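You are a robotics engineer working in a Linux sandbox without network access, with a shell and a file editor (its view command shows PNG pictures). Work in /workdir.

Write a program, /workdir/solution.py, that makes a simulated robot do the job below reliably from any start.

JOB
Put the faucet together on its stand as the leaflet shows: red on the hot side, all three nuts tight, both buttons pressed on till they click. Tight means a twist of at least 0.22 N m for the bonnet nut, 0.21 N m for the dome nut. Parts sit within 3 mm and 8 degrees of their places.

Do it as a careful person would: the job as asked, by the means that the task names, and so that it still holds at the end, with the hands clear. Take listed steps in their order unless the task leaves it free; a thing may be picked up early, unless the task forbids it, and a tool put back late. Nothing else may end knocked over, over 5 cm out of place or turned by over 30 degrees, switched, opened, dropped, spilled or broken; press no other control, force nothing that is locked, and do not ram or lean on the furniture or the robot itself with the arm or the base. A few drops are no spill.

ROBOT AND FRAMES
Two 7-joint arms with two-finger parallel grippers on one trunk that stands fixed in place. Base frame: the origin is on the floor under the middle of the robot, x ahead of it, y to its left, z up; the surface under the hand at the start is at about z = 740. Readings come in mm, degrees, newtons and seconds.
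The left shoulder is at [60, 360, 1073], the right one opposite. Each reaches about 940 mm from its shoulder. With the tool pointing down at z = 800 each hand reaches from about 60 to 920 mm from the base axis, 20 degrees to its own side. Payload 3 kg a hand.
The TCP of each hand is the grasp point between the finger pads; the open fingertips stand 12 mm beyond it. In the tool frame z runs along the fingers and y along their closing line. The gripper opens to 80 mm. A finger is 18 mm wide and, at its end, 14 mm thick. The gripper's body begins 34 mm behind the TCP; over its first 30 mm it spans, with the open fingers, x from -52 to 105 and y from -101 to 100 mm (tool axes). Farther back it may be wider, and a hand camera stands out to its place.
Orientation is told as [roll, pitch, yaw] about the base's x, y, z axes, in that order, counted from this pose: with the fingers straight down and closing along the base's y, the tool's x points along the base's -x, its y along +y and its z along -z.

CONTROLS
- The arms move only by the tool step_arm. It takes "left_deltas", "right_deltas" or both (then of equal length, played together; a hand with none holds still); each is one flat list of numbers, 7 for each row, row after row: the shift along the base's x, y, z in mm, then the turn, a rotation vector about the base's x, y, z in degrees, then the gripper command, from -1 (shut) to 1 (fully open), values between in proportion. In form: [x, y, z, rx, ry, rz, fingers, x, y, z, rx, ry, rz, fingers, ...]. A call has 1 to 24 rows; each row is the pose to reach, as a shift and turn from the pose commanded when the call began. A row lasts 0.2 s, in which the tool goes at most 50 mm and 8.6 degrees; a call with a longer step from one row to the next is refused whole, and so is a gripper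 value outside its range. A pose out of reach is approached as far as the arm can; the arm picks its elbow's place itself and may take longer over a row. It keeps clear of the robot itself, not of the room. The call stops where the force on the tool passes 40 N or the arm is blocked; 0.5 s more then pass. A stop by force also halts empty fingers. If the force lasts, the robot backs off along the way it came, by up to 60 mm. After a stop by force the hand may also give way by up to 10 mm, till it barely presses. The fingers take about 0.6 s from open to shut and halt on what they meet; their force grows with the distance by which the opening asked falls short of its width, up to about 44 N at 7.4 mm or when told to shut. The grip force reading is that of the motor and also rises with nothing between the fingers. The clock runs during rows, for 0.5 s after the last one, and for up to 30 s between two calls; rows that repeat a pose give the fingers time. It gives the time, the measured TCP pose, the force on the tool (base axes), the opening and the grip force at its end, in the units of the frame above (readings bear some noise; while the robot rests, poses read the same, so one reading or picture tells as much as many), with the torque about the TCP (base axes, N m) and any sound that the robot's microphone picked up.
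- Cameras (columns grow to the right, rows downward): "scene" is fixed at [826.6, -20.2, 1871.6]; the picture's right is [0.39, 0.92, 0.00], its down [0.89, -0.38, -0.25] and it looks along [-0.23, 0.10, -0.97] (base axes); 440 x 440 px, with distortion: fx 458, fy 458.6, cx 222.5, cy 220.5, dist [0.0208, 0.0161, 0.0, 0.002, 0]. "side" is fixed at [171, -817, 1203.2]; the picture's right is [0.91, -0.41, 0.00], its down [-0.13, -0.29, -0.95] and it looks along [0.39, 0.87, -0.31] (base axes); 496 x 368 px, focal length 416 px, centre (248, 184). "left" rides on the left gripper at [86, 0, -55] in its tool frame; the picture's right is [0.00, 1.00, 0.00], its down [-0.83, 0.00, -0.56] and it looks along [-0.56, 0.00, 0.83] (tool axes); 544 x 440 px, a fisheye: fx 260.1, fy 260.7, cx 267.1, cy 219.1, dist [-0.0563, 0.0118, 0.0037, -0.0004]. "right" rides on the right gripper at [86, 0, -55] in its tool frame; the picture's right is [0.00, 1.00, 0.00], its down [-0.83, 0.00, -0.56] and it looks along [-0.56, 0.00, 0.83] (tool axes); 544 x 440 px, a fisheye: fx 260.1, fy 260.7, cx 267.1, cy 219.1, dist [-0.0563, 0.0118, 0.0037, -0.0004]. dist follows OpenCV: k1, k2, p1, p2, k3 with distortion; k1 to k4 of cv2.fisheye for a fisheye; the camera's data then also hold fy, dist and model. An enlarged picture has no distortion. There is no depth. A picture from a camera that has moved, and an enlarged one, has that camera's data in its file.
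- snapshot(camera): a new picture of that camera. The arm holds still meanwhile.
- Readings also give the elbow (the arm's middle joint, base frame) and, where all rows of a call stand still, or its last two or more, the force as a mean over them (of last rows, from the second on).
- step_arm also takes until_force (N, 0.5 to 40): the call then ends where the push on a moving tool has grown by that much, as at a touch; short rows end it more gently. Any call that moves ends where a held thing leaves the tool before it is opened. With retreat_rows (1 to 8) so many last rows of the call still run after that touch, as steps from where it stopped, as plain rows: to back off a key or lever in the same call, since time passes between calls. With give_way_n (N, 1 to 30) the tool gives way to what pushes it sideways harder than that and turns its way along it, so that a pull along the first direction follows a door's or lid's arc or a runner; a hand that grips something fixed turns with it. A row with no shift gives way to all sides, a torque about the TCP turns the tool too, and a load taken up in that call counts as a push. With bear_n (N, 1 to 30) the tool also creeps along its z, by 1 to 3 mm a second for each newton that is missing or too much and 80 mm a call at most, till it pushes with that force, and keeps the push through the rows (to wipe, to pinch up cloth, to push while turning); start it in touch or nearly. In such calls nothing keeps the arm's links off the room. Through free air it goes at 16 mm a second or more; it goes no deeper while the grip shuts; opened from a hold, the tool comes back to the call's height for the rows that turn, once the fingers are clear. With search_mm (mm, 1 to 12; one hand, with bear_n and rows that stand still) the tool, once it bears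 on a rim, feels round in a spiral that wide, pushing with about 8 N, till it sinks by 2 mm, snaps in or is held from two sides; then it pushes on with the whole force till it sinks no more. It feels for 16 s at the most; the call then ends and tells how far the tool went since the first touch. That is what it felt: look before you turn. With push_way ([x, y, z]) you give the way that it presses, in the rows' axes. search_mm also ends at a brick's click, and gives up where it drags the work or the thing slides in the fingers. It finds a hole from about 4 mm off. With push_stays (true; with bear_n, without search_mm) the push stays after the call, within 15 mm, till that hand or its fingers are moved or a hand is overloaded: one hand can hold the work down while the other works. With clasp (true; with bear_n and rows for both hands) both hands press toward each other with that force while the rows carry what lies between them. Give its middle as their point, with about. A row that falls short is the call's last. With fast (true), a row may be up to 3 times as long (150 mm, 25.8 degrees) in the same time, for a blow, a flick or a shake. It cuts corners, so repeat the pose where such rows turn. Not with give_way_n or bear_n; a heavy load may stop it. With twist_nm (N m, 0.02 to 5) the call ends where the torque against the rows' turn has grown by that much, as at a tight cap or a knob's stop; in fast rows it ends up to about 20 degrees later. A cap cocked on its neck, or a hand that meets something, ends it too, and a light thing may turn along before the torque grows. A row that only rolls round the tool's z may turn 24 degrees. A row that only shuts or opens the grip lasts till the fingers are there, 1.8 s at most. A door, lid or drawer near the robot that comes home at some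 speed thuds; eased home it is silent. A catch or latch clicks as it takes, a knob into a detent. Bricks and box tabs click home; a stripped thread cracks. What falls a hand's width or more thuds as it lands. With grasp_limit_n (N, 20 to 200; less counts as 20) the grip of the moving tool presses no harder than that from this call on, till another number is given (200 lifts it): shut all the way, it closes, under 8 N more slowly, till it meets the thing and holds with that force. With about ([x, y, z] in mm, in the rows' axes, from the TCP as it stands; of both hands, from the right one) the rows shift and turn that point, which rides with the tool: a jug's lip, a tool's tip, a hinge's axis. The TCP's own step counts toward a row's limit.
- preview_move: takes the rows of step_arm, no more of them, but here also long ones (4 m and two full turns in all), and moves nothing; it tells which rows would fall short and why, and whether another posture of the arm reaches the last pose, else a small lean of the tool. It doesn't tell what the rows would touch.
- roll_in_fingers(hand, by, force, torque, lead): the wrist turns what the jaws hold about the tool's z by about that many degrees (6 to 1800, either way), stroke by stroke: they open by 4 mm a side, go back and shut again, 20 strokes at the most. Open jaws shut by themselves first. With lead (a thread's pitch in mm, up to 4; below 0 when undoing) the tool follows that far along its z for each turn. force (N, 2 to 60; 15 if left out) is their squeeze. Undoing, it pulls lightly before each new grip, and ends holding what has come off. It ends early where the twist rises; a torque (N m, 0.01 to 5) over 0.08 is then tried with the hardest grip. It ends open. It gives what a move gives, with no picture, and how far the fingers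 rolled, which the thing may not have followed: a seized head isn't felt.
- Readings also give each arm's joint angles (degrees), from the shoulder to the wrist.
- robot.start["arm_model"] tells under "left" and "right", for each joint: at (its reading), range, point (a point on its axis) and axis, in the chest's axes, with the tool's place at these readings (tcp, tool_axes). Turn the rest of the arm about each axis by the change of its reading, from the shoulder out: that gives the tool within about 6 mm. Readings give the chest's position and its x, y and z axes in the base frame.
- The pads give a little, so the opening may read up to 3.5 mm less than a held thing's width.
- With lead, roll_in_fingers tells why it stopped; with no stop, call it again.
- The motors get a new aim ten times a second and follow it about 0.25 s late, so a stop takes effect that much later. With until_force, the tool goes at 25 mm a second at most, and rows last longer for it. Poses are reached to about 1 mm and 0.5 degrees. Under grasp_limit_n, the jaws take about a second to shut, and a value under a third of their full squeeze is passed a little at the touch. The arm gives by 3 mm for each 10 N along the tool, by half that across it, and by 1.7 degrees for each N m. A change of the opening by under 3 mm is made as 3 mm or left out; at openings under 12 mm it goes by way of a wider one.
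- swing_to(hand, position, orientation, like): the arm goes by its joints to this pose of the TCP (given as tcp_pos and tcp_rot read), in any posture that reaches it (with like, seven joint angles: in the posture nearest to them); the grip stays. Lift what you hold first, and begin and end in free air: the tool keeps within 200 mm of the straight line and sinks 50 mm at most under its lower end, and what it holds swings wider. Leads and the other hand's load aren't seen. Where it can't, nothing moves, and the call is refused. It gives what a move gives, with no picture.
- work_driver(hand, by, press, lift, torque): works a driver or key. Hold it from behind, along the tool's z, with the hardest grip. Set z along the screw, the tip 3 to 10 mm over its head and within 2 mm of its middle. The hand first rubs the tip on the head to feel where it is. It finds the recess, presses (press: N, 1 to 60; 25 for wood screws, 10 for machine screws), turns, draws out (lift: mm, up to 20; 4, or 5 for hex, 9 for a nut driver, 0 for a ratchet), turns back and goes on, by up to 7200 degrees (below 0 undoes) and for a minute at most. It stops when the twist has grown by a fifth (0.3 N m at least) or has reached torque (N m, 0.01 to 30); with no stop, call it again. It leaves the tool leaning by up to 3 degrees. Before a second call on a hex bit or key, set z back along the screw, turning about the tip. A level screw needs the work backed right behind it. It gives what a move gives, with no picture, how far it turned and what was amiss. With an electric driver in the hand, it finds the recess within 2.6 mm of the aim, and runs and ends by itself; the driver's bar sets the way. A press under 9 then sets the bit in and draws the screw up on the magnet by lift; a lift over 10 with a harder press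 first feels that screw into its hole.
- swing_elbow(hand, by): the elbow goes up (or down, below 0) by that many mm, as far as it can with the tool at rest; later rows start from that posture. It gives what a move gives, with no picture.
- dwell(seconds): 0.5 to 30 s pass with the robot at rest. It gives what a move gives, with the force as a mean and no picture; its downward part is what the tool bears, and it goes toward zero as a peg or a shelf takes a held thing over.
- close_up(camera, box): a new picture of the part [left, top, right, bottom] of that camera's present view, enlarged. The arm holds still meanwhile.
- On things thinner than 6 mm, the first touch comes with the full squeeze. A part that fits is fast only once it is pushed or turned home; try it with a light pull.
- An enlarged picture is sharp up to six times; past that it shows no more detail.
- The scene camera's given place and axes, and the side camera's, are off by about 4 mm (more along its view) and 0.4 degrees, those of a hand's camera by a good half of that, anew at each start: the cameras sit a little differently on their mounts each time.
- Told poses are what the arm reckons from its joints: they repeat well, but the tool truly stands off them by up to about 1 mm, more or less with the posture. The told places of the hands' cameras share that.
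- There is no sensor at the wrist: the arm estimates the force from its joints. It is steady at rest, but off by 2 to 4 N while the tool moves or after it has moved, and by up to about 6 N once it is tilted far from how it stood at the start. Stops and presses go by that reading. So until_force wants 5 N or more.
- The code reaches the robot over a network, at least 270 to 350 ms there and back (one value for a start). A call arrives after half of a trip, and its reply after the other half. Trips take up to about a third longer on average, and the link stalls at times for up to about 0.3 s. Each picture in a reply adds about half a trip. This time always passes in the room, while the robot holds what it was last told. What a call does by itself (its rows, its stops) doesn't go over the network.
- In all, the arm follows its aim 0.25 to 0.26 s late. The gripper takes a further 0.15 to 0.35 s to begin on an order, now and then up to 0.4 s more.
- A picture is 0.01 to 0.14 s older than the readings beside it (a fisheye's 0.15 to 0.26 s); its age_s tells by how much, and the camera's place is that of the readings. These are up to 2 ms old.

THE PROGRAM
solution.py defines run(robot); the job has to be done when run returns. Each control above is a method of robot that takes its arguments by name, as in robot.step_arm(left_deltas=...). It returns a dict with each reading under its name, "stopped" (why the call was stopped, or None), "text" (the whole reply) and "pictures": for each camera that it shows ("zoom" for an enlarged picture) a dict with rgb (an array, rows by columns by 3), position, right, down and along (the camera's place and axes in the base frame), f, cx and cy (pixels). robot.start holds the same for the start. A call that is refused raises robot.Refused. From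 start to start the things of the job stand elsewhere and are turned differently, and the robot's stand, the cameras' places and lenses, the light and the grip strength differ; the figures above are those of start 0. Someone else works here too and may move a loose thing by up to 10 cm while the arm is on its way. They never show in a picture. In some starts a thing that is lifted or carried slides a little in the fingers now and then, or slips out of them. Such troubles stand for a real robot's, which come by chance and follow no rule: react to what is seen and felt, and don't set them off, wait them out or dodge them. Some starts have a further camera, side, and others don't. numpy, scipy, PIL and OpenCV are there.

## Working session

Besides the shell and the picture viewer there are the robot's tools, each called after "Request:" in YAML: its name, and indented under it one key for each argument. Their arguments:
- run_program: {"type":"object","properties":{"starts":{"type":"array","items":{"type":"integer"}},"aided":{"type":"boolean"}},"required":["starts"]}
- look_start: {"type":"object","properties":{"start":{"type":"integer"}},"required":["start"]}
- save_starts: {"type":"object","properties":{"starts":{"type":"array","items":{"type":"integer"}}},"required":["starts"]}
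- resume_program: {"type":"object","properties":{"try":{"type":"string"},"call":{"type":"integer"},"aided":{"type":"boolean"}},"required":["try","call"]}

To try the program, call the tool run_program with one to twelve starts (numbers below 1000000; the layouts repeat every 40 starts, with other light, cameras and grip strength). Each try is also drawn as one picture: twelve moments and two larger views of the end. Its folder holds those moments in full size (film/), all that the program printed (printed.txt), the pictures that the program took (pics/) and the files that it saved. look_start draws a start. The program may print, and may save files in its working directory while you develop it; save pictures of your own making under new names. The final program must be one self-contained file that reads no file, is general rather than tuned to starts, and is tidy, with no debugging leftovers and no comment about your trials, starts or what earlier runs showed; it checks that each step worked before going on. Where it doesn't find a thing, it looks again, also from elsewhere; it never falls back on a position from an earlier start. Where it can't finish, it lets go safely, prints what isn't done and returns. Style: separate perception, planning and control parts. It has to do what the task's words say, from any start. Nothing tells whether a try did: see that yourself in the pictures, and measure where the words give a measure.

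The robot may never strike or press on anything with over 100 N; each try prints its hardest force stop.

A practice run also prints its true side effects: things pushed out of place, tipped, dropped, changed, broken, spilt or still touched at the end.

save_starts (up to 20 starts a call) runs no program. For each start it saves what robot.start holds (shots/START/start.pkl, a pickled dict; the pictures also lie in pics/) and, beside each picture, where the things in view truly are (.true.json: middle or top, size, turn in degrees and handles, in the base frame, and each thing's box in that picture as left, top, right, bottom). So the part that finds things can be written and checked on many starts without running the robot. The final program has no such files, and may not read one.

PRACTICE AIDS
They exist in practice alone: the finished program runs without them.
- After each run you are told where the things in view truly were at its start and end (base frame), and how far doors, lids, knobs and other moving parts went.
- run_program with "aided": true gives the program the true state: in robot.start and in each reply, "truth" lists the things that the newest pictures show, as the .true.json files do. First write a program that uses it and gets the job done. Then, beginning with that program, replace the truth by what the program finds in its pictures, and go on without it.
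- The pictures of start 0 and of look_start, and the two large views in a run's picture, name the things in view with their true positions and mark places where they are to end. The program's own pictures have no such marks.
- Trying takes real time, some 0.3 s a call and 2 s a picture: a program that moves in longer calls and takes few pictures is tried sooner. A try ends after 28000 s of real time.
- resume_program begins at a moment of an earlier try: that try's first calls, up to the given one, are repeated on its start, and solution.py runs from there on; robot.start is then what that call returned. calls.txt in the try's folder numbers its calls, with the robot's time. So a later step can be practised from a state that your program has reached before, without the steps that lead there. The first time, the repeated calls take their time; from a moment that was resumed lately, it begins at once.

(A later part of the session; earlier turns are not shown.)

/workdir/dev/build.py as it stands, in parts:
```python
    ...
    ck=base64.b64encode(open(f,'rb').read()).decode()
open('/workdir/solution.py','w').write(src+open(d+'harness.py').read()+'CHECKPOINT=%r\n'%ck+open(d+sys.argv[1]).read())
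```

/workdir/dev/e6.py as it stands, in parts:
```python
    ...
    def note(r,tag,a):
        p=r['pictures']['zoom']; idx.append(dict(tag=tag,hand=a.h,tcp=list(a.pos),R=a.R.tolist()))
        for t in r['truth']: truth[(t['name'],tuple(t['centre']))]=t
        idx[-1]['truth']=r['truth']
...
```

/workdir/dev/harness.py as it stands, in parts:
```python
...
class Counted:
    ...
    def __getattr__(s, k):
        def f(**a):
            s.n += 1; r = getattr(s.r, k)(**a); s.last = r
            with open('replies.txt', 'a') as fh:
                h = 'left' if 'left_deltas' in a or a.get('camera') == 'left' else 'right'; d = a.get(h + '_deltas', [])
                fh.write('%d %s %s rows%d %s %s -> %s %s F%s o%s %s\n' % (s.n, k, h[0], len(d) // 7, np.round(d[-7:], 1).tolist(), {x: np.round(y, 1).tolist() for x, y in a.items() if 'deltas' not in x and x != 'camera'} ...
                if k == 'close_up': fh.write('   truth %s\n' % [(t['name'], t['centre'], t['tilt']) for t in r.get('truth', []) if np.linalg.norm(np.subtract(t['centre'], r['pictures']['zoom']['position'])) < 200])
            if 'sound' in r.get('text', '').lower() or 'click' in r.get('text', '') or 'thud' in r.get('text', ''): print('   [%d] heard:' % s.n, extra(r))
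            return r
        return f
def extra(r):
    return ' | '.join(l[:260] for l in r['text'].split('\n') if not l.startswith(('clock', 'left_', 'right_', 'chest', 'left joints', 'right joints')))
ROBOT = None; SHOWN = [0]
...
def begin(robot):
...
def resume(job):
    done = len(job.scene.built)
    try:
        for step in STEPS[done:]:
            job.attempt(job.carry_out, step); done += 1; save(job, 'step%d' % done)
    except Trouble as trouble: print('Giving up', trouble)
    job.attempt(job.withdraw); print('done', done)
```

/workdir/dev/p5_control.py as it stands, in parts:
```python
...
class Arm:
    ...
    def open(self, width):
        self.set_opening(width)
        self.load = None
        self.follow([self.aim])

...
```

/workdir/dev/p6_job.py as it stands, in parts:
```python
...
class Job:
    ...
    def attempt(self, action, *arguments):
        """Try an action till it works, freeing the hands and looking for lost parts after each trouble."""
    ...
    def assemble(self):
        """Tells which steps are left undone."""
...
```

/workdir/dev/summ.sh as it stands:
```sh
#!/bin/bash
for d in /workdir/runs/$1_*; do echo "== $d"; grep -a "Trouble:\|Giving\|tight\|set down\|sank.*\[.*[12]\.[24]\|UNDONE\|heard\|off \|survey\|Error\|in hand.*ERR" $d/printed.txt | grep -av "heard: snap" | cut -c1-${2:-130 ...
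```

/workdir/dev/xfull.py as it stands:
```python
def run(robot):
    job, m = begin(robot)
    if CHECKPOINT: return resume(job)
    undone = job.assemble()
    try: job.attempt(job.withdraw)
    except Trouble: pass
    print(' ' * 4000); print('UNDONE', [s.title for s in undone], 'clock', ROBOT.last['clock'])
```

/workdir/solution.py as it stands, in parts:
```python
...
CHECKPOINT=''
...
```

```bash
cd /workdir/dev; python - <<'E'
s=open('harness.py').read()
a=s.index("            with open('replies.txt', 'a') as fh:"); b=s.index("            return r\n")
s=s[:a]+"            try: note(s.n, k, a, r)\n            except Exception as e: print('note failed', repr(e))\n"+s[b:]
s=s.replace("def extra(r):",'''def note(n, k, a, r):
    with open('replies.txt', 'a') as fh:
        h = 'left' if 'left_deltas' in a or 'left' in (a.get('camera'), a.get('hand')) else 'right'; d = a.get(h + '_deltas', [])
        opts = {x: round(float(y), 1) if isinstance(y, float) else y for x, y in a.items() if 'deltas' not in x and x != 'camera'}
        if k == 'close_up': fh.write('%d close_up %s\\n   truth %s\\n' % (n, h[0], [(t['name'], t['centre'], t['tilt']) for t in r.get('truth', []) if np.linalg.norm(np.subtract(t['centre'], r['pictures']['zoom']['position'])) < 200]))
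        else: fh.write('%d %s %s rows%d %s %s -> %s %s F%s o%s j%s %s\\n' % (n, k, h[0], len(d) // 7, np.round(d[-7:], 1).tolist(), opts, r.get(h + '_tcp_pos'), r.get(h + '_tcp_rot'), r.get(h + '_force'), r.get(h + '_opening'), np.round(r.get(h + '_joint angles', [])).astype(int).tolist(), extra(r)))
    if 'heard' in r.get('text', ''): print('   [%d]' % n, extra(r)[:80])
def extra(r):''')
open('harness.py','w').write(s)
open('xfull.py','w').write('''def run(robot):
    job, m = begin(robot)
    try:
        if CHECKPOINT: return resume(job)
        undone = job.assemble()
        try: job.attempt(job.withdraw)
        except Trouble: pass
        print(' ' * 4000); print('UNDONE', [s.title for s in undone][:2], 'clock', ROBOT.last['clock'])
    except Exception as e:
        import traceback; print(traceback.format_exc()); print(' ' * 4000); print('CRASH', repr(e)[:200])
''')
E
cd /workdir; for s in 7 9; do echo == $s; grep -a "step_arm" runs/043_start$s/replies.txt | tail -14 | sed 's/{[^}]*}//; s/F\[[^]]*\]//' | cut -c1-190; done; grep -a "40 N\|force on the tool pass" runs/043_start{5,8}/replies.txt | cut -c1-420;  cd dev; ./summ.sh 043 170 14 | grep -av "^ \|Error"
```

```text
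== 7
250 step_arm l rows16 [-412.3, -69.1, 28.6, -0.0, -0.0, -60.0, -1.0]  -> [389.1, 1.4, 846.2] [0.2, -15.9, -90.0]  o(7.7, [-13, 23, 52, 146, -28, 11, -28]) 
252 step_arm l rows3 [-0.2, -0.2, -52.5, -0.1, 0.1, 0.0, -1.0]  -> [389.7, 0.5, 793.5] [0.0, -15.9, -90.0]  o(7.7, [2, 29, 34, 143, -35, 4, -24]) 
253 step_arm l rows7 [-0.8, 0.6, -10.1, -0.1, -0.0, 0.1, -1.0]  -> [389.0, 0.1, 787.1] [0.0, -15.9, -90.0]  o(7.7, [4, 30, 32, 142, -36, 4, -23]) stopped in row 7 (left hand): the force on t
254 step_arm l rows1 [0.2, -1.0, -0.0, 0.0, 0.0, 0.0, -1.0]  -> [389.0, 0.1, 787.1] [0.0, -15.9, -90.0]  o(7.7, [4, 30, 32, 142, -36, 4, -23]) 
255 step_arm l rows1 [0.0, 0.0, 0.0, 0.0, 0.0, 0.0, -0.5]  -> [389.0, 0.1, 787.1] [0.0, -15.9, -90.0]  o(19.8, [4, 30, 32, 142, -36, 4, -23]) 
256 step_arm l rows3 [0.0, 0.0, 60.0, 0.0, 0.0, 0.0, -0.5]  -> [389.2, 0.5, 847.0] [0.0, -15.8, -90.0]  o(19.8, [-14, 23, 52, 146, -28, 12, -29]) 
257 step_arm l rows15 [-9.1, 519.7, 213.0, 12.5, 12.5, 89.3, -0.5]  -> [379.6, 519.8, 1060.3] [-0.1, -0.1, 0.3]  o(19.8, [-147, 56, 128, 150, -42, 77, 10]) 
258 step_arm r rows13 [10.2, 519.4, -150.2, -0.0, 0.0, 90.2, -0.5]  -> [389.0, -0.0, 909.9] [-0.2, 0.5, 89.9]  o(19.8, [-61, -16, 110, 138, 23, 39, -58]) 
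261 step_arm r rows3 [-1.3, -0.4, -92.9, 0.3, 0.1, 0.1, -0.5]  -> [388.9, -0.6, 816.7] [-0.1, -0.4, 90.2]  o(19.8, [-80, -29, 132, 137, 45, 30, -74]) 
263 step_arm r rows1 [-0.5, -0.3, 1.6, -0.2, 0.1, -0.1, -0.5]  -> [388.1, -1.0, 818.3] [0.2, 0.0, 89.7]  o(19.8, [-79, -28, 132, 137, 44, 31, -73]) 
264 step_arm r rows8 [0.0, 0.1, -28.9, -0.0, -0.1, 0.2, -0.5]  -> [388.5, -0.9, 789.2] [-0.2, 0.2, 90.2]  o(19.8, [-83, -33, 137, 135, 49, 29, -77]) 
266 step_arm r rows1 [0.0, 0.0, 0.0, 0.0, 0.0, 0.0, -1.0]  -> [388.3, -0.8, 789.3] [-0.2, 0.2, 90.2]  o(7.7, [-83, -33, 137, 135, 49, 29, -77]) 
268 step_arm r rows2 [0.0, 0.0, 30.0, 0.0, 0.0, 0.0, -1.0]  -> [387.7, -0.7, 819.6] [-0.2, 0.3, 90.3]  o(7.7, [-78, -29, 131, 137, 44, 31, -73]) 
269 step_arm r rows6 [0.2, -0.1, 236.9, 0.2, 0.1, -0.2, -1.0]  -> [388.3, -0.9, 1056.3] [0.1, -0.2, 89.8]  o(7.7, [-20, -22, 63, 131, 22, 61, -59]) 
== 9
52 step_arm l rows1 [0.0, 0.0, 0.0, 0.0, 0.0, 0.0, -1.0]  -> [609.4, 245.7, 769.8] [0.4, -0.2, -87.7]  o(54.3, [-8, 35, 17, 122, -23, 26, -60]) 
54 step_arm l rows2 [0.0, 0.0, 30.0, 0.0, 0.0, 0.0, -1.0]  -> [609.7, 245.7, 799.3] [0.3, -0.2, -87.7]  o(54.3, [-9, 31, 19, 124, -20, 28, -62]) 
56 step_arm l rows14 [-272.0, 105.2, 12.3, 0.1, -0.2, 57.6, -1.0]  -> [337.8, 350.6, 812.5] [0.7, 0.0, -30.1]  o(54.3, [-74, -14, 95, 172, 62, 15, -70]) 
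58 step_arm l rows3 [0.0, -0.3, -51.7, -0.1, 0.0, 0.0, -1.0]  -> [337.9, 350.8, 760.1] [0.5, -0.1, -30.1]  o(54.3, [-107, -26, 133, 162, 94, 18, -95]) 
59 step_arm l rows7 [-0.2, -0.5, -9.8, 0.0, 0.0, 0.0, -1.0]  -> [337.6, 350.5, 752.6] [0.4, -0.1, -30.1]  o(54.3, [-108, -29, 134, 162, 97, 20, -97]) stopped in row 7 (left hand): the force 
60 step_arm l rows1 [0.0, 0.0, 0.0, 0.0, 0.0, 0.0, 0.7]  -> [337.7, 350.4, 752.7] [0.4, 0.0, -30.1]  o(66.3, [-108, -29, 134, 162, 97, 20, -97]) 
61 step_arm l rows3 [0.0, 0.0, 60.0, 0.0, 0.0, 0.0, 0.7]  -> [337.2, 350.1, 812.4] [0.4, 0.0, -30.1]  o(66.3, [-71, -10, 90, 173, 54, 12, -64]) 
62 step_arm l rows6 [52.4, -29.5, 97.5, -0.4, 0.2, 0.1, 0.7]  -> [389.7, 320.8, 910.2] [-0.1, -0.1, -30.1]  o(66.3, [-50, -39, 67, 164, 52, 48, -60]) 
65 step_arm l rows4 [-0.2, 0.1, -148.2, -0.6, 0.3, 0.1, 0.7]  -> [389.6, 320.5, 761.7] [-0.6, -0.1, -30.0]  o(66.3, [-101, -33, 127, 156, 84, 26, -83]) 
67 step_arm l rows1 [-0.0, 0.1, 0.1, 0.4, -0.1, -0.0, 0.7]  -> [389.6, 320.4, 761.7] [-0.2, 0.1, -30.0]  o(66.3, [-101, -33, 127, 156, 84, 26, -82]) 
68 step_arm l rows3 [-0.0, 0.2, -10.5, -0.0, -0.0, -0.0, 0.7]  -> [389.5, 320.8, 752.3] [0.0, 0.1, -30.0]  o(66.1, [-102, -35, 129, 155, 87, 26, -84]) 
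69 step_arm l rows1 [0.0, 0.0, 0.0, 0.0, 0.0, 0.0, -1.0]  -> [389.3, 320.7, 752.3] [0.0, 0.0, -30.1]  o(54.5, [-102, -35, 129, 155, 88, 26, -85]) 
71 step_arm l rows2 [0.0, 0.0, 30.0, 0.0, 0.0, 0.0, -1.0]  -> [389.9, 321.1, 781.8] [0.0, 0.0, -30.1]  o(54.5, [-97, -28, 122, 158, 77, 24, -78]) 
72 step_arm l rows6 [-0.2, -0.2, 239.0, -0.1, 0.1, 0.1, -1.0]  -> [389.7, 321.1, 1020.2] [-0.3, 0.0, -29.9]  o(54.5, [-45, -54, 50, 158, 41, 70, -57]) 
runs/043_start5/replies.txt:143 step_arm l rows1 [-1.2, -0.7, 4.7, 0.0, 0.0, 0.0, -1.0] {} -> [625.9, 51.5, 833.0] [0.4, 0.0, -60.3] F[-1.7, -0.9, 1.5] o(17.3, [32, 35, -3, 106, 2, 39, -33]) stops so far: 1, the hardest at 40 N | stopped in row 1 (left hand): the force on the tool passed its limit at 40 N (the readings are from after the stop); the commanded pose is now the measured one
runs/043_start5/replies.txt:144 step_arm l rows1 [0.0, 0.0, 0.0, 0.0, 0.0, 0.0, -0.3] {} -> [625.9, 51.6, 833.0] [0.4, 0.0, -60.3] F[-1.5, -0.6, 0.8] o(26.2, [32, 35, -3, 106, 2, 39, -33]) stops so far: 1, the hardest at 40 N
runs/043_start5/replies.txt:145 step_arm l rows4 [0.0, 0.0, 77.2, 0.0, 0.0, 0.0, -0.3] {} -> [626.1, 52.1, 909.3] [0.3, 0.0, -60.3] F[-1.5, -0.2, -1.7] o(26.2, [32, 27, -3, 106, 2, 47, -33]) stops so far: 1, the hardest at 40 N
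runs/043_start5/replies.txt:146 step_arm l rows13 [-246.0, 468.1, 150.3, -0.3, 0.2, 60.3, -0.3] {} -> [380.0, 519.3, 1060.1] [-0.1, -0.4, -0.1] F[0.0, -2.2, 0.5] o(26.2, [0, -37, -25, 152, -16, 63, -13]) stops so far: 1, the hardest at 40 N
runs/043_start5/replies.txt:147 step_arm r rows16 [245.8, 571.4, -153.5, -0.0, 0.0, 89.8, -1.0] {} -> [625.7, 51.9, 906.3] [-0.1, 0.1, 90.0] F[-0.4, 0.5, 0.5] o(0.0, [7, 43, 37, 89, -29, 58, -38]) stops so far: 1, the hardest at 40 N
runs/043_start5/replies.txt:148 step_arm r rows4 [-0.1, -0.2, -44.9, 0.1, 0.1, -0.1, -1.0] {} -> [626.0, 51.5, 862.3] [-0.1, 0.0, 90.0] F[0.0, -0.3, 0.5] o(0.0, [8, 47, 35, 89, -31, 54, -37]) stops so far: 1, the hardest at 40 N
runs/043_start5/replies.txt:149 step_arm r rows7 [-0.6, -0.0, -10.4, 0.0, 0.1, -0.1, -1.0] {'until_force': 10.0} -> [625.3, 51.0, 851.7] [-0.1, 0.1, 90.0] F[0.2, -0.1, 1.0] o(0.0, [8, 48, 34, 89, -32, 53, -36]) stops so far: 1, the hardest at 40 N
runs/043_start5/replies.txt:150 step_arm r rows7 [0.2, 0.3, -10.0, 0.0, 0.0, 0.0, -1.0] {'until_force': 9.5} -> [625.1, 51.5, 841.2] [-0.1, 0.1, 90.0] F[0.6, -1.5, -0.3] o(0.0, [9, 49, 34, 89, -32, 52, -36]) stops so far: 1, the hardest at 40 N
runs/043_start5/replies.txt:151 step_arm r rows7 [0.3, -0.0, -10.0, 0.0, 0.0, 0.0, -1.0] {'until_force': 10.8} -> [625.6, 51.6, 832.3] [-0.1, 0.0, 90.0] F[-1.1, 0.3, 2.5] o(0.0, [9, 50, 33, 89, -32, 51, -36]) stops so far: 1, the hardest at 40 N
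runs/043_start5/replies.txt:152 step_arm r rows3 [-0.0, -0.1, -4.3, 0.0, 0.0, 0.0, -1.0] {'until_force': 8.0} -> [625.5, 51.5, 832.3] [-0.1, 0.1, 90.0] F[-0.7, 0.5, 0.0] o(0.0, [9, 50, 33, 89, -32, 51, -36]) stops so far: 1, the hardest at 40 N | stopped in row 3 (right hand): the force on the tool changed by as much as was asked; the commanded pose now lies on the row's line, as far along as the tool got
runs/043_start5/replies.txt:153 step_arm r rows4 [0.0, 0.0, 77.7, 0.0, 0.0, 0.0, -1.0] {} -> [625.5, 51.0, 910.5] [-0.1, 0.0, 90.0] F[-0.5, 1.4, -0.2] o(0.0, [7, 42, 36, 89, -28, 58, -38]) stops so far: 1, the hardest at 40 N
runs/043_start5/replies.txt:154 step_arm r rows10 [-133.1, -66.0, -0.3, 0.0, 0.1, -59.9, -0.2] {} -> [492.6, -14.5, 909.1] [0.1, -0.1, 29.7] F[0.3, -0.8, 1.7] o(31.9, [6, 17, 32, 126, -14, 40, 18]) stops so far: 1, the hardest at 40 N
runs/043_start5/replies.txt:157 step_arm r rows4 [0.8, 0.7, -141.5, -0.1, 0.0, 0.2, -0.2] {} -> [492.8, -13.7, 768.0] [0.1, 0.0, 29.8] F[-0.5, 0.2, 1.7] o(31.9, [14, 35, 22, 123, -29, 26, 29]) stops so far: 1, the hardest at 40 N
runs/043_start5/replies.txt:159 step_arm r rows1 [0.3, -0.3, 0.4, -0.1, -0.0, 0.1, -0.2] {} -> [494.0, -13.5, 768.4] [0.1, -0.1, 30.3] F[-0.5, 0.5, 1.3] o(31.9, [14, 36, 22, 123, -29, 27, 28]) stops so far: 1, the hardest at 40 N
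runs/043_start5/replies.txt:160 step_arm r rows3 [-0.4, -0.4, -11.0, -0.1, 0.0, -0.2, -0.2] {'until_force': 12} -> [493.3, -14.4, 757.6] [0.1, -0.1, 30.3] F[1.0, -0.4, 0.8] o(31.9, [15, 37, 21, 122, -30, 26, 29]) stops so far: 1, the hardest at 40 N
runs/043_start5/replies.txt:162 step_arm r rows1 [0.0, 0.0, 0.0, 0.0, 0.0, 0.0, -1.0] {'grasp_limit_n': 200.0} -> [493.4, -14.5, 757.7] [0.1, -0.1, 29.8] F[0.9, -0.4, 0.8] o(17.5, [15, 37, 21, 122, -30, 26, 30]) stops so far: 1, the hardest at 40 N
runs/043_start5/replies.txt:164 step_arm r rows2 [0.0, 0.0, 30.0, 0.0, 0.0, 0.0, -1.0] {} -> [493.5, -15.0, 787.1] [0.1, 0.0, 29.8] F[0.0, 0.2, -0.4] o(17.5, [13, 33, 24, 124, -27, 28, 28]) stops so far: 1, the hardest at 40 N
runs/043_start5/replies.txt:165 step_arm r rows9 [132.1, -36.2, 60.1, 0.1, -0.0, 30.0, -1.0] {} -> [625.3, -50.7, 847.6] [-0.1, -0.1, 59.9] F[-1.0, -0.1, 0.9] o(17.5, [2, 38, 30, 105, -26, 44, -15]) stops so far: 1, the hardest at 40 N
runs/043_start5/replies.txt:167 step_arm r rows3 [-0.2, 0.1, -9.0, 0.1, 0.1, -0.0, -1.0] {} -> [625.0, -50.5, 838.2] [0.0, 0.0, 59.8] F[0.1, -0.4, 0.5] o(17.5, [2, 39, 29, 105, -26, 43, -15]) stops so far: 1, the hardest at 40 N
runs/043_start5/replies.txt:168 step_arm r rows5 [0.2, -0.3, -6.1, 0.1, 0.0, 0.0, -1.0] {'until_force': 10.0} -> [625.3, -50.4, 832.5] [0.0, 0.0, 59.8] F[-0.3, 0.2, 0.2] o(17.5, [2, 40, 29, 104, -27, 43, -15]) stops so far: 1, the hardest at 40 N
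runs/043_start5/replies.txt:169 step_arm r rows1 [-0.1, -0.2, -0.5, 0.0, 0.0, 0.0, -1.0] {'until_force': 10.3} -> [625.4, -50.9, 832.4] [0.0, 0.0, 59.8] F[-0.9, 0.5, 1.8] o(17.5, [2, 40, 29, 104, -27, 43, -15]) stops so far: 1, the hardest at 40 N
runs/043_start5/replies.txt:170 step_arm r rows1 [0.0, 0.0, 0.0, 0.0, 0.0, 0.0, -0.3] {} -> [625.4, -51.0, 832.4] [0.0, 0.0, 59.8] F[-0.5, 0.0, 0.4] o(26.4, [2, 40, 29, 104, -27, 43, -15]) stops so far: 1, the hardest at 40 N
runs/043_start5/replies.txt:171 step_arm r rows4 [0.0, 0.0, 78.4, 0.0, 0.0, 0.0, -0.3] {} -> [625.2, -50.7, 910.9] [0.0, -0.1, 59.8] F[-1.3, 0.4, -1.1] o(26.4, [0, 31, 32, 105, -21, 50, -18]) stops so far: 1, the hardest at 40 N
runs/043_start5/replies.txt:172 step_arm r rows3 [0.0, 0.3, -3.6, -0.1, 0.0, 0.0, -1.0] {} -> [625.0, -50.5, 907.0] [0.0, 0.0, 59.8] F[-0.9, 2.1, -0.2] o(0.0, [0, 32, 32, 105, -22, 50, -18]) stops so far: 1, the hardest at 40 N
runs/043_start5/replies.txt:173 step_arm r rows4 [0.1, -0.0, -45.6, 0.0, -0.0, 0.0, -1.0] {} -> [625.6, -50.2, 861.8] [0.0, 0.0, 59.8] F[-1.2, 0.9, 0.6] o(0.0, [2, 36, 30, 105, -24, 45, -16]) stops so far: 1, the hardest at 40 N
runs/043_start5/replies.txt:174 step_arm r rows7 [-0.5, -0.4, -10.2, 0.0, -0.0, 0.0, -1.0] {'until_force': 10.0} -> [625.1, -50.4, 850.5] [0.0, 0.0, 59.8] F[-1.1, -0.1, 0.0] o(0.0, [2, 37, 29, 105, -25, 44, -16]) stops so far: 1, the hardest at 40 N
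runs/043_start5/replies.txt:175 step_arm r rows7 [0.1, -0.1, -10.0, 0.0, 0.0, 0.0, -1.0] {'until_force': 10.6} -> [625.2, -50.6, 841.2] [0.0, 0.0, 59.8] F[-0.1, -1.2, 0.6] o(0.0, [2, 38, 28, 105, -26, 43, -15]) stops so far: 1, the hardest at 40 N
runs/043_start5/replies.txt:176 step_arm r rows7 [0.0, 0.1, -10.0, 0.0, 0.0, 0.0, -1.0] {'until_force': 10.0} -> [625.0, -51.1, 832.4] [0.0, 0.0, 59.8] F[-0.9, -1.3, 3.8] o(0.0, [3, 39, 28, 105, -26, 43, -15]) stops so far: 1, the hardest at 40 N
runs/043_start5/replies.txt:177 step_arm r rows3 [0.2, 0.4, -4.4, 0.0, 0.0, 0.0, -1.0] {'until_force': 6.8} -> [624.9, -51.2, 832.4] [0.0, 0.0, 59.8] F[0.4, -0.8, -0.3] o(0.0, [3, 39, 28, 105, -26, 43, -15]) stops so far: 1, the hardest at 40 N | stopped in row 3 (right hand): the force on the tool changed by as much as was asked; the commanded pose now lies on the row's line, as far along as the tool got
runs/043_start5/replies.txt:178 step_arm r rows4 [0.0, 0.0, 77.6, 0.0, 0.0, 0.0, -1.0] {} -> [624.3, -51.2, 910.0] [0.0, -0.1, 59.8] F[-0.8, 0.8, -0.3] o(0.0, [0, 31, 32, 105, -21, 50, -18]) stops so far: 1, the hardest at 40 N
runs/043_start5/replies.txt:179 step_arm r rows14 [-244.6, -469.0, 150.0, -0.0, 0.1, -59.8, -1.0] {} -> [381.1, -519.1, 1059.8] [0.1, 0.2, 0.1] F[0.2, 0.3, 1.5] o(0.0, [-35, -34, 8, 152, 5, 61, -31]) stops so far: 1, the hardest at 40 N
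runs/043_start5/replies.txt:180 step_arm l rows14 [526.6, -234.2, -147.2, -3.6, -27.6, -14.6, -0.5] {} -> [905.8, 284.6, 912.4] [0.3, -27.9, -15.5] F[1.0, -1.2, 0.3] o(20.1, [12, 56, -12, 66, 24, 33, -24]) stops so far: 1, the hardest at 40 N
runs/043_start5/replies.txt:183 step_arm l rows3 [1.1, 0.9, -92.7, -0.2, -0.0, 0.2, -0.5] {} -> [907.7, 286.3, 820.0] [0.3, -28.1, -14.9] F[1.0, -1.1, 1.1] o(20.1, [11, 66, -9, 61, 24, 27, -25]) stops so far: 1, the hardest at 40 N
runs/043_start5/replies.txt:185 step_arm l rows1 [-0.7, -0.4, 0.4, -0.1, 0.1, -0.1, -0.5] {} -> [906.7, 285.8, 820.2] [0.3, -28.1, -14.9] F[1.7, -1.9, 0.2] o(20.1, [11, 66, -9, 62, 24, 27, -25]) stops so far: 1, the hardest at 40 N
runs/043_start5/replies.txt:186 step_arm l rows8 [0.0, -0.0, -31.2, -0.1, 0.1, -0.1, -0.5] {'until_force': 12} -> [906.7, 285.6, 788.8] [-0.4, -27.9, -15.1] F[0.6, -0.7, 0.4] o(20.1, [10, 70, -8, 58, 25, 26, -26]) stops so far: 1, the hardest at 40 N
runs/043_start5/replies.txt:188 step_arm l rows1 [0.0, 0.0, 0.0, 0.0, 0.0, 0.0, -1.0] {'grasp_limit_n': 200.0} -> [906.8, 285.7, 789.2] [-0.4, -28.0, -15.1] F[0.7, -0.2, 0.5] o(7.6, [10, 70, -8, 58, 25, 26, -26]) stops so far: 1, the hardest at 40 N
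runs/043_start5/replies.txt:190 step_arm l rows2 [0.0, 0.0, 30.0, 0.0, 0.0, 0.0, -1.0] {} -> [906.5, 286.1, 819.0] [-0.4, -27.9, -15.1] F[1.1, -0.5, -0.6] o(7.6, [10, 66, -8, 61, 24, 27, -26]) stops so far: 1, the hardest at 40 N
runs/043_start5/replies.txt:192 step_arm l rows19 [-517.6, -222.9, 28.3, 3.2, 3.5, -60.1, -1.0] {} -> [388.7, 63.4, 847.6] [-0.7, -23.5, -75.0] F[-1.2, -1.1, -0.2] o(7.6, [31, 9, 17, 149, 81, 9, -107]) stops so far: 1, the hardest at 40 N
runs/043_start5/replies.txt:194 step_arm l rows3 [-0.2, 0.1, -51.1, 0.1, -0.1, -0.0, -1.0] {} -> [389.3, 63.1, 795.7] [-0.3, -23.2, -75.1] F[0.4, -2.6, 0.1] o(7.6, [34, 20, 14, 142, 102, 7, -130]) stops so far: 1, the hardest at 40 N
runs/043_start5/replies.txt:195 step_arm l rows7 [-0.8, 0.4, -9.6, -0.1, 0.0, -0.0, -1.0] {'until_force': 6.0} -> [388.2, 63.4, 789.7] [-0.3, -23.2, -75.1] F[0.4, -0.7, -0.5] o(7.6, [35, 21, 13, 141, 105, 7, -133]) stops so far: 1, the hardest at 40 N | stopped in row 7 (left hand): the force on the tool changed by as much as was asked; the commanded pose now lies on the row's line, as far along as the tool got
runs/043_start5/replies.txt:196 step_arm l rows1 [0.0, 0.0, 0.0, 0.0, 0.0, 0.0, -0.5] {} -> [388.2, 63.3, 789.7] [-0.3, -23.2, -75.1] F[0.4, -0.6, -0.4] o(19.6, [35, 21, 13, 141, 105, 7, -133]) stops so far: 1, the hardest at 40 N
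runs/043_start5/replies.txt:197 step_arm l rows3 [0.0, 0.0, 60.0, 0.0, 0.0, 0.0, -0.5] {} -> [388.3, 63.7, 849.7] [-0.3, -23.2, -75.1] F[-0.3, -1.0, -1.0] o(19.6, [34, 8, 14, 150, 80, 9, -106]) stops so far: 1, the hardest at 40 N
runs/043_start5/replies.txt:198 step_arm l rows7 [1.7, -3.7, 60.3, 23.2, 2.7, -14.6, -0.5] {} -> [390.0, 59.8, 909.6] [-0.1, -0.1, -89.9] F[1.0, -1.3, 0.5] o(19.6, [26, -1, 16, 147, 1, 34, -48]) stops so far: 1, the hardest at 40 N
< truncated lines 75-164 >
...rows2 [0.2, 0.2, -2.1, 0.0, 0.0, 0.0, -1.0] {'until_force': 7.7} -> [625.6, 51.1, 834.8] [-0.3, 0.1, -90.3] F[-5.7, -1.2, 9.3] o(35.3, [17, 36, 12, 105, -11, 41, -55]) stops so far: 1, the hardest at 40 N
runs/043_start5/replies.txt:307 step_arm l rows1 [0.2, 0.2, -1.2, 0.0, 0.0, 0.0, -1.0] {'until_force': 5.0} -> [625.6, 51.1, 834.8] [-0.2, 0.1, -90.3] F[-1.4, -0.5, 1.6] o(35.3, [17, 36, 12, 105, -11, 40, -55]) stops so far: 1, the hardest at 40 N | stopped in row 1 (left hand): the force on the tool changed by as much as was asked; the commanded pose now lies on the row's line, as far along as the tool got
runs/043_start5/replies.txt:308 step_arm l rows1 [0.0, 0.0, 0.0, 0.0, 0.0, 0.0, 0.1] {} -> [625.6, 51.1, 834.8] [-0.3, 0.1, -90.3] F[-0.9, -0.1, 0.9] o(44.3, [17, 36, 12, 105, -11, 40, -55]) stops so far: 1, the hardest at 40 N
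runs/043_start5/replies.txt:309 step_arm l rows4 [0.0, 0.0, 75.3, 0.0, 0.0, 0.0, 0.1] {} -> [625.3, 51.4, 909.8] [-0.2, 0.1, -90.3] F[0.5, -1.0, -0.3] o(44.3, [16, 28, 14, 105, -9, 48, -56]) stops so far: 1, the hardest at 40 N
runs/043_start5/replies.txt:310 step_arm l rows13 [-245.3, 468.8, 150.1, 0.0, -0.2, 90.2, 0.1] {} -> [379.8, 519.7, 1059.0] [-0.3, 0.0, 0.3] F[0.1, -1.0, 0.0] o(44.3, [-17, -34, -9, 153, -5, 61, -22]) stops so far: 1, the hardest at 40 N
runs/043_start5/replies.txt:311 step_arm r rows15 [245.5, 571.6, -145.4, -0.0, -0.2, 89.8, -0.6] {} -> [625.3, 52.1, 914.4] [0.0, 0.4, 90.0] F[-0.8, -1.2, 1.6] o(14.1, [8, 42, 36, 89, -28, 58, -39]) stops so far: 1, the hardest at 40 N
runs/043_start5/replies.txt:312 step_arm r rows5 [0.1, -0.4, -62.3, 0.2, -0.0, -0.1, -0.6] {} -> [624.8, 51.6, 852.6] [0.0, -0.1, 89.9] F[-1.0, -0.4, 1.4] o(14.1, [9, 47, 33, 90, -30, 52, -37]) stops so far: 1, the hardest at 40 N
runs/043_start5/replies.txt:313 step_arm r rows7 [1.0, -0.1, -10.3, -0.1, 0.0, -0.0, -0.6] {'until_force': 10.0} -> [626.4, 51.2, 844.4] [0.0, -0.1, 89.9] F[-1.7, -0.9, 6.4] o(13.9, [10, 48, 32, 89, -30, 52, -37]) stops so far: 1, the hardest at 40 N
runs/043_start5/replies.txt:314 step_arm r rows2 [-0.6, 0.2, -2.0, 0.0, 0.0, 0.0, -0.6] {'until_force': 5.0} -> [626.4, 51.2, 844.3] [0.0, -0.1, 89.9] F[-3.1, -2.1, 10.1] o(13.9, [10, 48, 32, 89, -30, 52, -37]) stops so far: 1, the hardest at 40 N
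runs/043_start5/replies.txt:315 step_arm r rows1 [-0.6, 0.2, -0.5, 0.0, 0.0, 0.0, -0.6] {'until_force': 5.0} -> [626.4, 51.1, 844.3] [-0.1, -0.1, 89.9] F[-1.0, -3.2, 11.6] o(13.9, [10, 48, 32, 89, -30, 52, -37]) stops so far: 1, the hardest at 40 N
runs/043_start5/replies.txt:316 step_arm r rows1 [1.5, -0.7, 4.7, 0.0, 0.0, 0.0, -0.6] {} -> [626.4, 51.2, 844.4] [0.0, -0.1, 89.9] F[-0.5, 0.4, 2.7] o(14.1, [10, 48, 32, 89, -30, 52, -37]) stops so far: 1, the hardest at 40 N
runs/043_start5/replies.txt:317 step_arm r rows4 [0.0, 0.0, 65.7, 0.0, 0.0, 0.0, -0.6] {} -> [626.9, 50.5, 910.2] [0.0, -0.1, 89.8] F[-0.6, -0.2, 0.0] o(14.1, [8, 42, 35, 89, -27, 57, -39]) stops so far: 1, the hardest at 40 N
runs/043_start5/replies.txt:318 step_arm r rows15 [-246.7, -570.7, 149.9, -0.0, 0.0, -89.8, -0.6] {} -> [379.4, -520.1, 1059.5] [0.2, 0.0, -0.1] F[0.7, 0.8, -0.1] o(14.1, [-38, -34, 11, 153, 7, 61, -32]) stops so far: 1, the hardest at 40 N
runs/043_start5/replies.txt:319 step_arm l rows14 [245.8, -468.7, -175.2, 0.1, -0.1, -90.3, 0.1] {} -> [625.8, 51.2, 885.0] [0.2, 0.1, -89.9] F[-1.1, -1.0, -1.1] o(44.3, [17, 30, 13, 106, -10, 45, -55]) stops so far: 1, the hardest at 40 N
runs/043_start5/replies.txt:320 step_arm l rows13 [-0.1, -0.0, -50.5, -0.1, 0.1, -0.1, 0.1] {'until_force': 12} -> [625.8, 51.4, 834.7] [0.3, 0.1, -90.3] F[-0.6, -0.5, 0.8] o(44.3, [17, 36, 12, 106, -11, 40, -55]) stops so far: 1, the hardest at 40 N
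runs/043_start8/replies.txt:243 step_arm r rows1 [0.0, 0.0, -0.8, 0.0, 0.0, 0.0, -1.0] {'until_force': 5.0} -> [625.1, -50.4, 849.7] [-0.4, -0.5, 59.8] F[-0.2, -0.2, 1.2] o(7.8, [2, 37, 29, 105, -26, 43, -15]) stops so far: 1, the hardest at 40 N | stopped in row 1 (right hand): the force on the tool passed its limit at 40 N (the readings are from after the stop); the commanded pose is now the measured one
runs/043_start8/replies.txt:244 step_arm r rows1 [0.0, 0.0, 0.0, 0.0, 0.0, 0.0, -0.6] {} -> [624.9, -50.2, 848.6] [-0.4, -0.5, 59.8] F[0.4, -0.3, 1.5] o(16.7, [2, 37, 29, 105, -26, 43, -15]) stops so far: 1, the hardest at 40 N
runs/043_start8/replies.txt:245 step_arm r rows1 [-0.2, 0.2, -1.1, 0.0, 0.0, 0.0, -0.6] {} -> [625.0, -50.3, 847.6] [-0.4, -0.5, 59.8] F[0.9, -0.4, 0.8] o(16.7, [2, 38, 29, 105, -26, 43, -15]) stops so far: 1, the hardest at 40 N
runs/043_start8/replies.txt:246 step_arm r rows4 [0.0, 0.0, 61.7, 0.0, 0.0, 0.0, -0.6] {} -> [625.2, -49.6, 910.1] [-0.4, -0.5, 59.8] F[0.6, 0.3, -0.1] o(16.7, [0, 31, 32, 105, -22, 49, -17]) stops so far: 1, the hardest at 40 N
runs/043_start8/replies.txt:247 step_arm r rows2 [-0.3, -1.9, 39.8, -0.2, 0.6, -0.1, -1.0] {} -> [624.6, -52.0, 949.1] [-0.1, -0.1, 59.7] F[0.4, -0.5, -0.3] o(0.0, [-1, 28, 34, 104, -19, 54, -19]) stops so far: 1, the hardest at 40 N
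runs/043_start8/replies.txt:248 step_arm r rows5 [0.1, 0.1, -68.4, -0.0, 0.1, -0.0, -1.0] {} -> [624.8, -51.6, 881.5] [-0.1, -0.1, 59.8] F[0.8, 0.2, -0.1] o(0.0, [1, 34, 30, 105, -23, 47, -17]) stops so far: 1, the hardest at 40 N
runs/043_start8/replies.txt:249 step_arm r rows7 [-0.0, -0.2, -10.3, -0.0, 0.1, -0.1, -1.0] {'until_force': 10.0} -> [625.4, -51.7, 874.6] [-0.2, -0.1, 59.7] F[-0.6, -1.6, 9.2] o(0.0, [1, 35, 30, 105, -23, 46, -17]) stops so far: 1, the hardest at 40 N
runs/043_start8/replies.txt:250 step_arm r rows1 [0.6, 0.2, 3.6, 0.0, 0.0, 0.0, -1.0] {} -> [625.4, -51.8, 874.7] [-0.1, 0.0, 59.7] F[1.2, -0.7, 1.5] o(0.0, [1, 35, 30, 105, -23, 46, -17]) stops so far: 1, the hardest at 40 N
runs/043_start8/replies.txt:251 step_arm r rows2 [0.0, 0.0, 35.4, 0.0, 0.0, 0.0, -1.0] {} -> [625.3, -51.7, 909.8] [-0.1, -0.1, 59.7] F[-0.2, -0.2, -0.2] o(0.0, [0, 31, 31, 105, -21, 50, -18]) stops so far: 1, the hardest at 40 N
runs/043_start8/replies.txt:252 step_arm r rows14 [-245.3, -468.3, 150.1, 0.0, 0.1, -59.7, -1.0] {} -> [380.1, -519.6, 1059.8] [0.4, 0.0, 0.1] F[-0.6, 0.9, 0.7] o(0.0, [-36, -34, 8, 152, 6, 61, -31]) stops so far: 1, the hardest at 40 N
runs/043_start8/replies.txt:253 step_arm l rows7 [59.2, -124.1, -149.8, 0.1, -0.0, -45.6, 0.2] {} -> [439.0, 395.8, 909.3] [0.2, -0.1, -45.7] F[1.9, -0.2, 0.3] o(47.1, [18, -12, -25, 159, -10, 32, -44]) stops so far: 1, the hardest at 40 N
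runs/043_start8/replies.txt:256 step_arm l rows4 [0.2, 0.8, -135.6, -0.0, 0.1, 0.1, 0.2] {} -> [439.1, 396.4, 774.2] [-0.3, 0.0, -45.6] F[0.6, 0.3, -0.7] o(47.1, [13, 17, -12, 156, 27, 8, -71]) stops so far: 1, the hardest at 40 N
runs/043_start8/replies.txt:258 step_arm l rows1 [0.0, 0.2, 0.0, 0.1, -0.1, 0.0, 0.2] {} -> [439.5, 396.8, 774.2] [-0.3, 0.0, -45.6] F[1.2, -0.7, -0.4] o(47.1, [13, 17, -12, 156, 26, 8, -71]) stops so far: 1, the hardest at 40 N
runs/043_start8/replies.txt:259 step_arm l rows5 [-0.2, -0.0, -16.0, 0.1, -0.1, 0.0, 0.2] {'until_force': 12} -> [439.5, 396.9, 758.4] [0.2, -0.1, -45.6] F[1.6, -1.3, -1.1] o(47.1, [9, 20, -8, 155, 29, 5, -73]) stops so far: 1, the hardest at 40 N
runs/043_start8/replies.txt:261 step_arm l rows1 [0.0, 0.0, 0.0, 0.0, 0.0, 0.0, -1.0] {'grasp_limit_n': 200.0} -> [439.6, 396.9, 758.4] [0.3, 0.3, -45.7] F[-0.4, -1.1, -0.8] o(35.0, [10, 20, -9, 155, 29, 5, -72]) stops so far: 1, the hardest at 40 N
runs/043_start8/replies.txt:263 step_arm l rows2 [0.0, 0.0, 30.0, 0.0, 0.0, 0.0, -1.0] {} -> [439.2, 397.1, 788.5] [0.3, 0.3, -45.7] F[0.6, -0.4, -1.1] o(35.0, [17, 14, -17, 157, 22, 10, -67]) stops so far: 1, the hardest at 40 N
runs/043_start8/replies.txt:264 step_arm l rows13 [185.8, -346.4, 102.6, 0.2, -0.1, -44.5, -1.0] {} -> [624.7, 51.5, 891.6] [0.4, 0.1, -90.0] F[2.0, -0.2, -0.3] o(35.0, [38, 29, -10, 106, 6, 45, -65]) stops so far: 1, the hardest at 40 N
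runs/043_start8/replies.txt:266 step_arm l rows3 [0.3, -0.5, -8.8, 0.1, 0.1, -0.1, -1.0] {} -> [625.1, 51.3, 882.4] [0.2, 0.5, -90.0] F[1.9, -0.8, -1.3] o(35.0, [39, 30, -12, 106, 7, 45, -66]) stops so far: 1, the hardest at 40 N
runs/043_start8/replies.txt:267 step_arm l rows2 [0.0, -0.4, 0.1, -0.1, -0.1, -0.1, -1.0] {} -> [625.1, 51.0, 882.5] [0.3, 0.3, -90.0] F[1.4, -1.1, -0.1] o(35.0, [39, 30, -11, 106, 8, 44, -66]) stops so far: 1, the hardest at 40 N
runs/043_start8/replies.txt:268 step_arm l rows2 [0.0, -0.2, 0.0, 0.0, -0.0, -0.1, -1.0] {} -> [625.4, 49.9, 882.3] [0.3, 0.1, -90.0] F[0.7, -0.7, -1.3] o(35.0, [39, 30, -11, 106, 8, 44, -66]) stops so far: 1, the hardest at 40 N
runs/043_start8/replies.txt:269 step_arm l rows2 [-0.2, 0.5, 0.2, 0.1, -0.0, -0.1, -1.0] {} -> [625.3, 50.3, 882.8] [0.4, 0.1, -90.0] F[1.4, 0.6, -0.7] o(35.0, [39, 30, -11, 106, 8, 44, -66]) stops so far: 1, the hardest at 40 N
runs/043_start8/replies.txt:270 step_arm l rows2 [-0.1, 0.2, -0.1, 0.1, 0.1, -0.1, -1.0] {} -> [625.1, 50.5, 882.5] [0.2, 0.4, -90.3] F[0.2, 0.4, -1.1] o(35.0, [39, 30, -11, 106, 7, 45, -66]) stops so far: 1, the hardest at 40 N
runs/043_start8/replies.txt:271 step_arm l rows7 [0.1, 0.2, -10.0, -0.1, -0.1, 0.1, -1.0] {'until_force': 10.0} -> [625.1, 50.5, 872.5] [0.2, 0.4, -90.3] F[2.6, -0.4, 0.2] o(35.0, [39, 31, -11, 106, 8, 44, -66]) stops so far: 1, the hardest at 40 N
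runs/043_start8/replies.txt:272 step_arm l rows7 [0.0, 0.1, -10.0, 0.0, 0.0, 0.0, -1.0] {'until_force': 8.7} -> [624.9, 51.2, 862.6] [0.2, 0.4, -90.3] F[1.4, 0.0, -1.4] o(35.0, [39, 32, -11, 106, 8, 43, -66]) stops so far: 1, the hardest at 40 N
runs/043_start8/replies.txt:273 step_arm l rows7 [0.2, -0.4, -10.0, 0.0, 0.0, 0.0, -1.0] {'until_force': 10.3} -> [625.1, 50.4, 852.8] [0.2, 0.4, -90.3] F[1.3, -0.1, -1.8] o(35.0, [38, 33, -10, 106, 8, 42, -66]) stops so far: 1, the hardest at 40 N
runs/043_start8/replies.txt:274 step_arm l rows7 [0.0, 0.2, -10.0, 0.0, 0.0, 0.0, -1.0] {'until_force': 10.7} -> [625.4, 50.9, 842.7] [0.2, 0.4, -90.3] F[1.2, -1.2, -0.4] o(35.0, [38, 34, -10, 106, 8, 41, -66]) stops so far: 1, the hardest at 40 N
runs/043_start8/replies.txt:275 step_arm l rows6 [-0.2, -0.2, -8.6, 0.0, 0.0, 0.0, -1.0] {'until_force': 9.3} -> [625.1, 50.4, 834.4] [0.2, 0.4, -90.3] F[-1.9, 0.2, 0.7] o(35.0, [38, 35, -10, 106, 8, 40, -67]) stops so far: 1, the hardest at 40 N
runs/043_start8/replies.txt:276 step_arm l rows2 [0.0, 0.2, -2.3, 0.0, 0.0, 0.0, -1.0] {'until_force': 10.0} -> [625.1, 50.4, 834.4] [0.2, 0.4, -90.3] F[-3.1, 1.2, 6.5] o(35.0, [38, 35, -10, 105, 8, 40, -67]) stops so far: 1, the hardest at 40 N
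runs/043_start8/replies.txt:277 step_arm l rows2 [0.0, 0.2, -1.7, 0.0, 0.0, 0.0, -1.0] {'until_force': 5.0} -> [625.1, 50.4, 834.4] [0.2, 0.4, -90.3] F[-4.0, 1.7, 8.3] o(35.0, [38, 35, -10, 106, 8, 40, -67]) stops so far: 1, the hardest at 40 N
runs/043_start8/replies.txt:278 step_arm l rows1 [0.0, 0.2, -1.0, 0.0, 0.0, 0.0, -1.0] {'until_force': 5.0} -> [625.2, 50.4, 834.4] [0.2, 0.4, -90.4] F[-4.7, 2.2, 10.3] o(35.0, [38, 35, -10, 106, 8, 40, -67]) stops so far: 1, the hardest at 40 N
runs/043_start8/replies.txt:279 step_arm l rows1 [-0.1, -0.6, 5.4, 0.0, 0.0, 0.0, -1.0] {} -> [625.1, 50.4, 834.4] [0.2, 0.4, -90.4] F[-0.6, 0.0, 0.3] o(35.0, [38, 35, -10, 106, 8, 40, -67]) stops so far: 1, the hardest at 40 N
runs/043_start8/replies.txt:280 step_arm l rows1 [0.0, 0.0, 0.0, 0.0, 0.0, 0.0, 0.1] {} -> [625.1, 50.4, 834.4] [0.2, 0.4, -90.4] F[-0.5, -0.1, 0.0] o(44.0, [38, 35, -10, 106, 8, 40, -67]) stops so far: 1, the hardest at 40 N
runs/043_start8/replies.txt:281 step_arm l rows4 [0.0, 0.0, 75.8, 0.0, 0.0, 0.0, 0.1] {} -> [625.0, 49.8, 909.8] [0.2, 0.4, -90.4] F[1.4, 0.1, -1.1] o(44.0, [38, 28, -10, 105, 6, 48, -65]) stops so far: 1, the hardest at 40 N
runs/043_start8/replies.txt:282 step_arm l rows13 [-245.1, 470.0, 150.0, -0.5, -0.1, 90.3, 0.1] {} -> [380.2, 519.9, 1060.2] [-0.1, -0.1, 0.3] F[3.5, -0.1, 0.9] o(44.0, [6, -39, -30, 152, -20, 64, -9]) stops so far: 1, the hardest at 40 N
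runs/043_start8/replies.txt:283 step_arm r rows15 [245.3, 570.0, -145.4, -0.2, -0.2, 89.6, -0.6] {} -> [625.5, 48.5, 914.7] [-0.3, 0.1, 89.5] F[-0.4, -1.0, 1.2] o(13.9, [9, 41, 34, 90, -26, 57, -39]) stops so far: 1, the hardest at 40 N
runs/043_start8/replies.txt:284 step_arm r rows5 [-0.1, 1.0, -62.3, 0.1, 0.2, 0.1, -0.6] {} -> [625.4, 50.5, 852.7] [-0.3, 0.1, 89.5] F[0.0, 0.2, 1.0] o(13.9, [11, 46, 31, 90, -29, 52, -37]) stops so far: 1, the hardest at 40 N
runs/043_start8/replies.txt:285 step_arm r rows7 [0.0, -0.4, -10.2, 0.1, 0.2, 0.1, -0.6] {'until_force': 10.0} -> [626.0, 50.9, 844.0] [0.1, 0.3, 89.5] F[-0.5, -0.9, 4.6] o(13.9, [11, 48, 31, 89, -29, 52, -37]) stops so far: 1, the hardest at 40 N
runs/043_start8/replies.txt:286 step_arm r rows6 [-0.4, -0.5, -8.5, 0.0, 0.0, 0.0, -0.6] {'until_force': 6.4} -> [626.0, 51.0, 844.0] [0.0, 0.2, 89.5] F[-0.1, 0.2, 1.8] o(13.9, [11, 48, 31, 89, -29, 52, -37]) stops so far: 1, the hardest at 40 N | stopped in row 4 (right hand): the force on the tool changed by as much as was asked; the commanded pose now lies on the row's line, as far along as the tool got
runs/043_start8/replies.txt:287 step_arm r rows1 [0.5, 0.9, -0.1, 0.0, 0.0, 0.0, -0.6] {} -> [626.6, 51.4, 843.9] [0.0, 0.2, 89.5] F[0.2, -0.5, 0.5] o(13.9, [11, 48, 31, 89, -29, 52, -38]) stops so far: 1, the hardest at 40 N
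runs/043_start8/replies.txt:288 step_arm r rows4 [0.0, 0.0, 66.0, 0.0, 0.0, 0.0, -0.6] {} -> [626.1, 51.6, 909.8] [0.0, 0.2, 89.5] F[0.5, 0.4, 0.8] o(13.9, [10, 42, 33, 89, -26, 57, -39]) stops so far: 1, the hardest at 40 N
runs/043_start8/replies.txt:289 step_arm r rows15 [-246.1, -571.4, 150.1, 0.1, -0.1, -89.6, -0.6] {} -> [379.6, -519.8, 1059.8] [0.3, -0.2, 0.2] F[0.8, 1.5, 0.4] o(13.9, [-36, -34, 9, 153, 6, 61, -32]) stops so far: 1, the hardest at 40 N
runs/043_start8/replies.txt:290 step_arm l rows14 [245.2, -469.0, -176.4, 0.1, 0.0, -90.3, 0.1] {} -> [624.0, 50.8, 884.4] [0.1, 0.1, -89.9] F[-0.1, 0.3, -0.4] o(44.0, [40, 30, -12, 106, 8, 45, -66]) stops so far: 1, the hardest at 40 N
runs/043_start8/replies.txt:291 step_arm l rows13 [0.8, 0.1, -50.4, -0.1, 0.1, -0.1, 0.1] {'until_force': 12} -> [625.6, 51.3, 833.1] [0.2, 0.1, -90.3] F[1.6, -0.7, 1.1] o(44.0, [38, 36, -10, 106, 9, 40, -67]) stops so far: 1, the hardest at 40 N
== /workdir/runs/043_start4
[44] survey; missing [] 3
[105] set down at [391.07  77.15 740.  ]
== /workdir/runs/043_start5
[44] survey; missing [] 3
[191] set down at [390.02  59.97 740.  ]
== /workdir/runs/043_start6
[44] survey; missing [] 3
== /workdir/runs/043_start7
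[44] survey; missing [] 3
[55] set down at [387.  100.5 740. ]
Trouble: the valve seat is not where it was.
[249] set down at [390.02  -0.03 740.  ]
== /workdir/runs/043_start8
[44] survey; missing [] 3
[92]   off [-3.6  -2.4   1.35] [ 0.03 -0.94  0.03]
== /workdir/runs/043_start9
[44] survey; missing [] 3
[55] set down at [388.07 317.65 740.  ]
```

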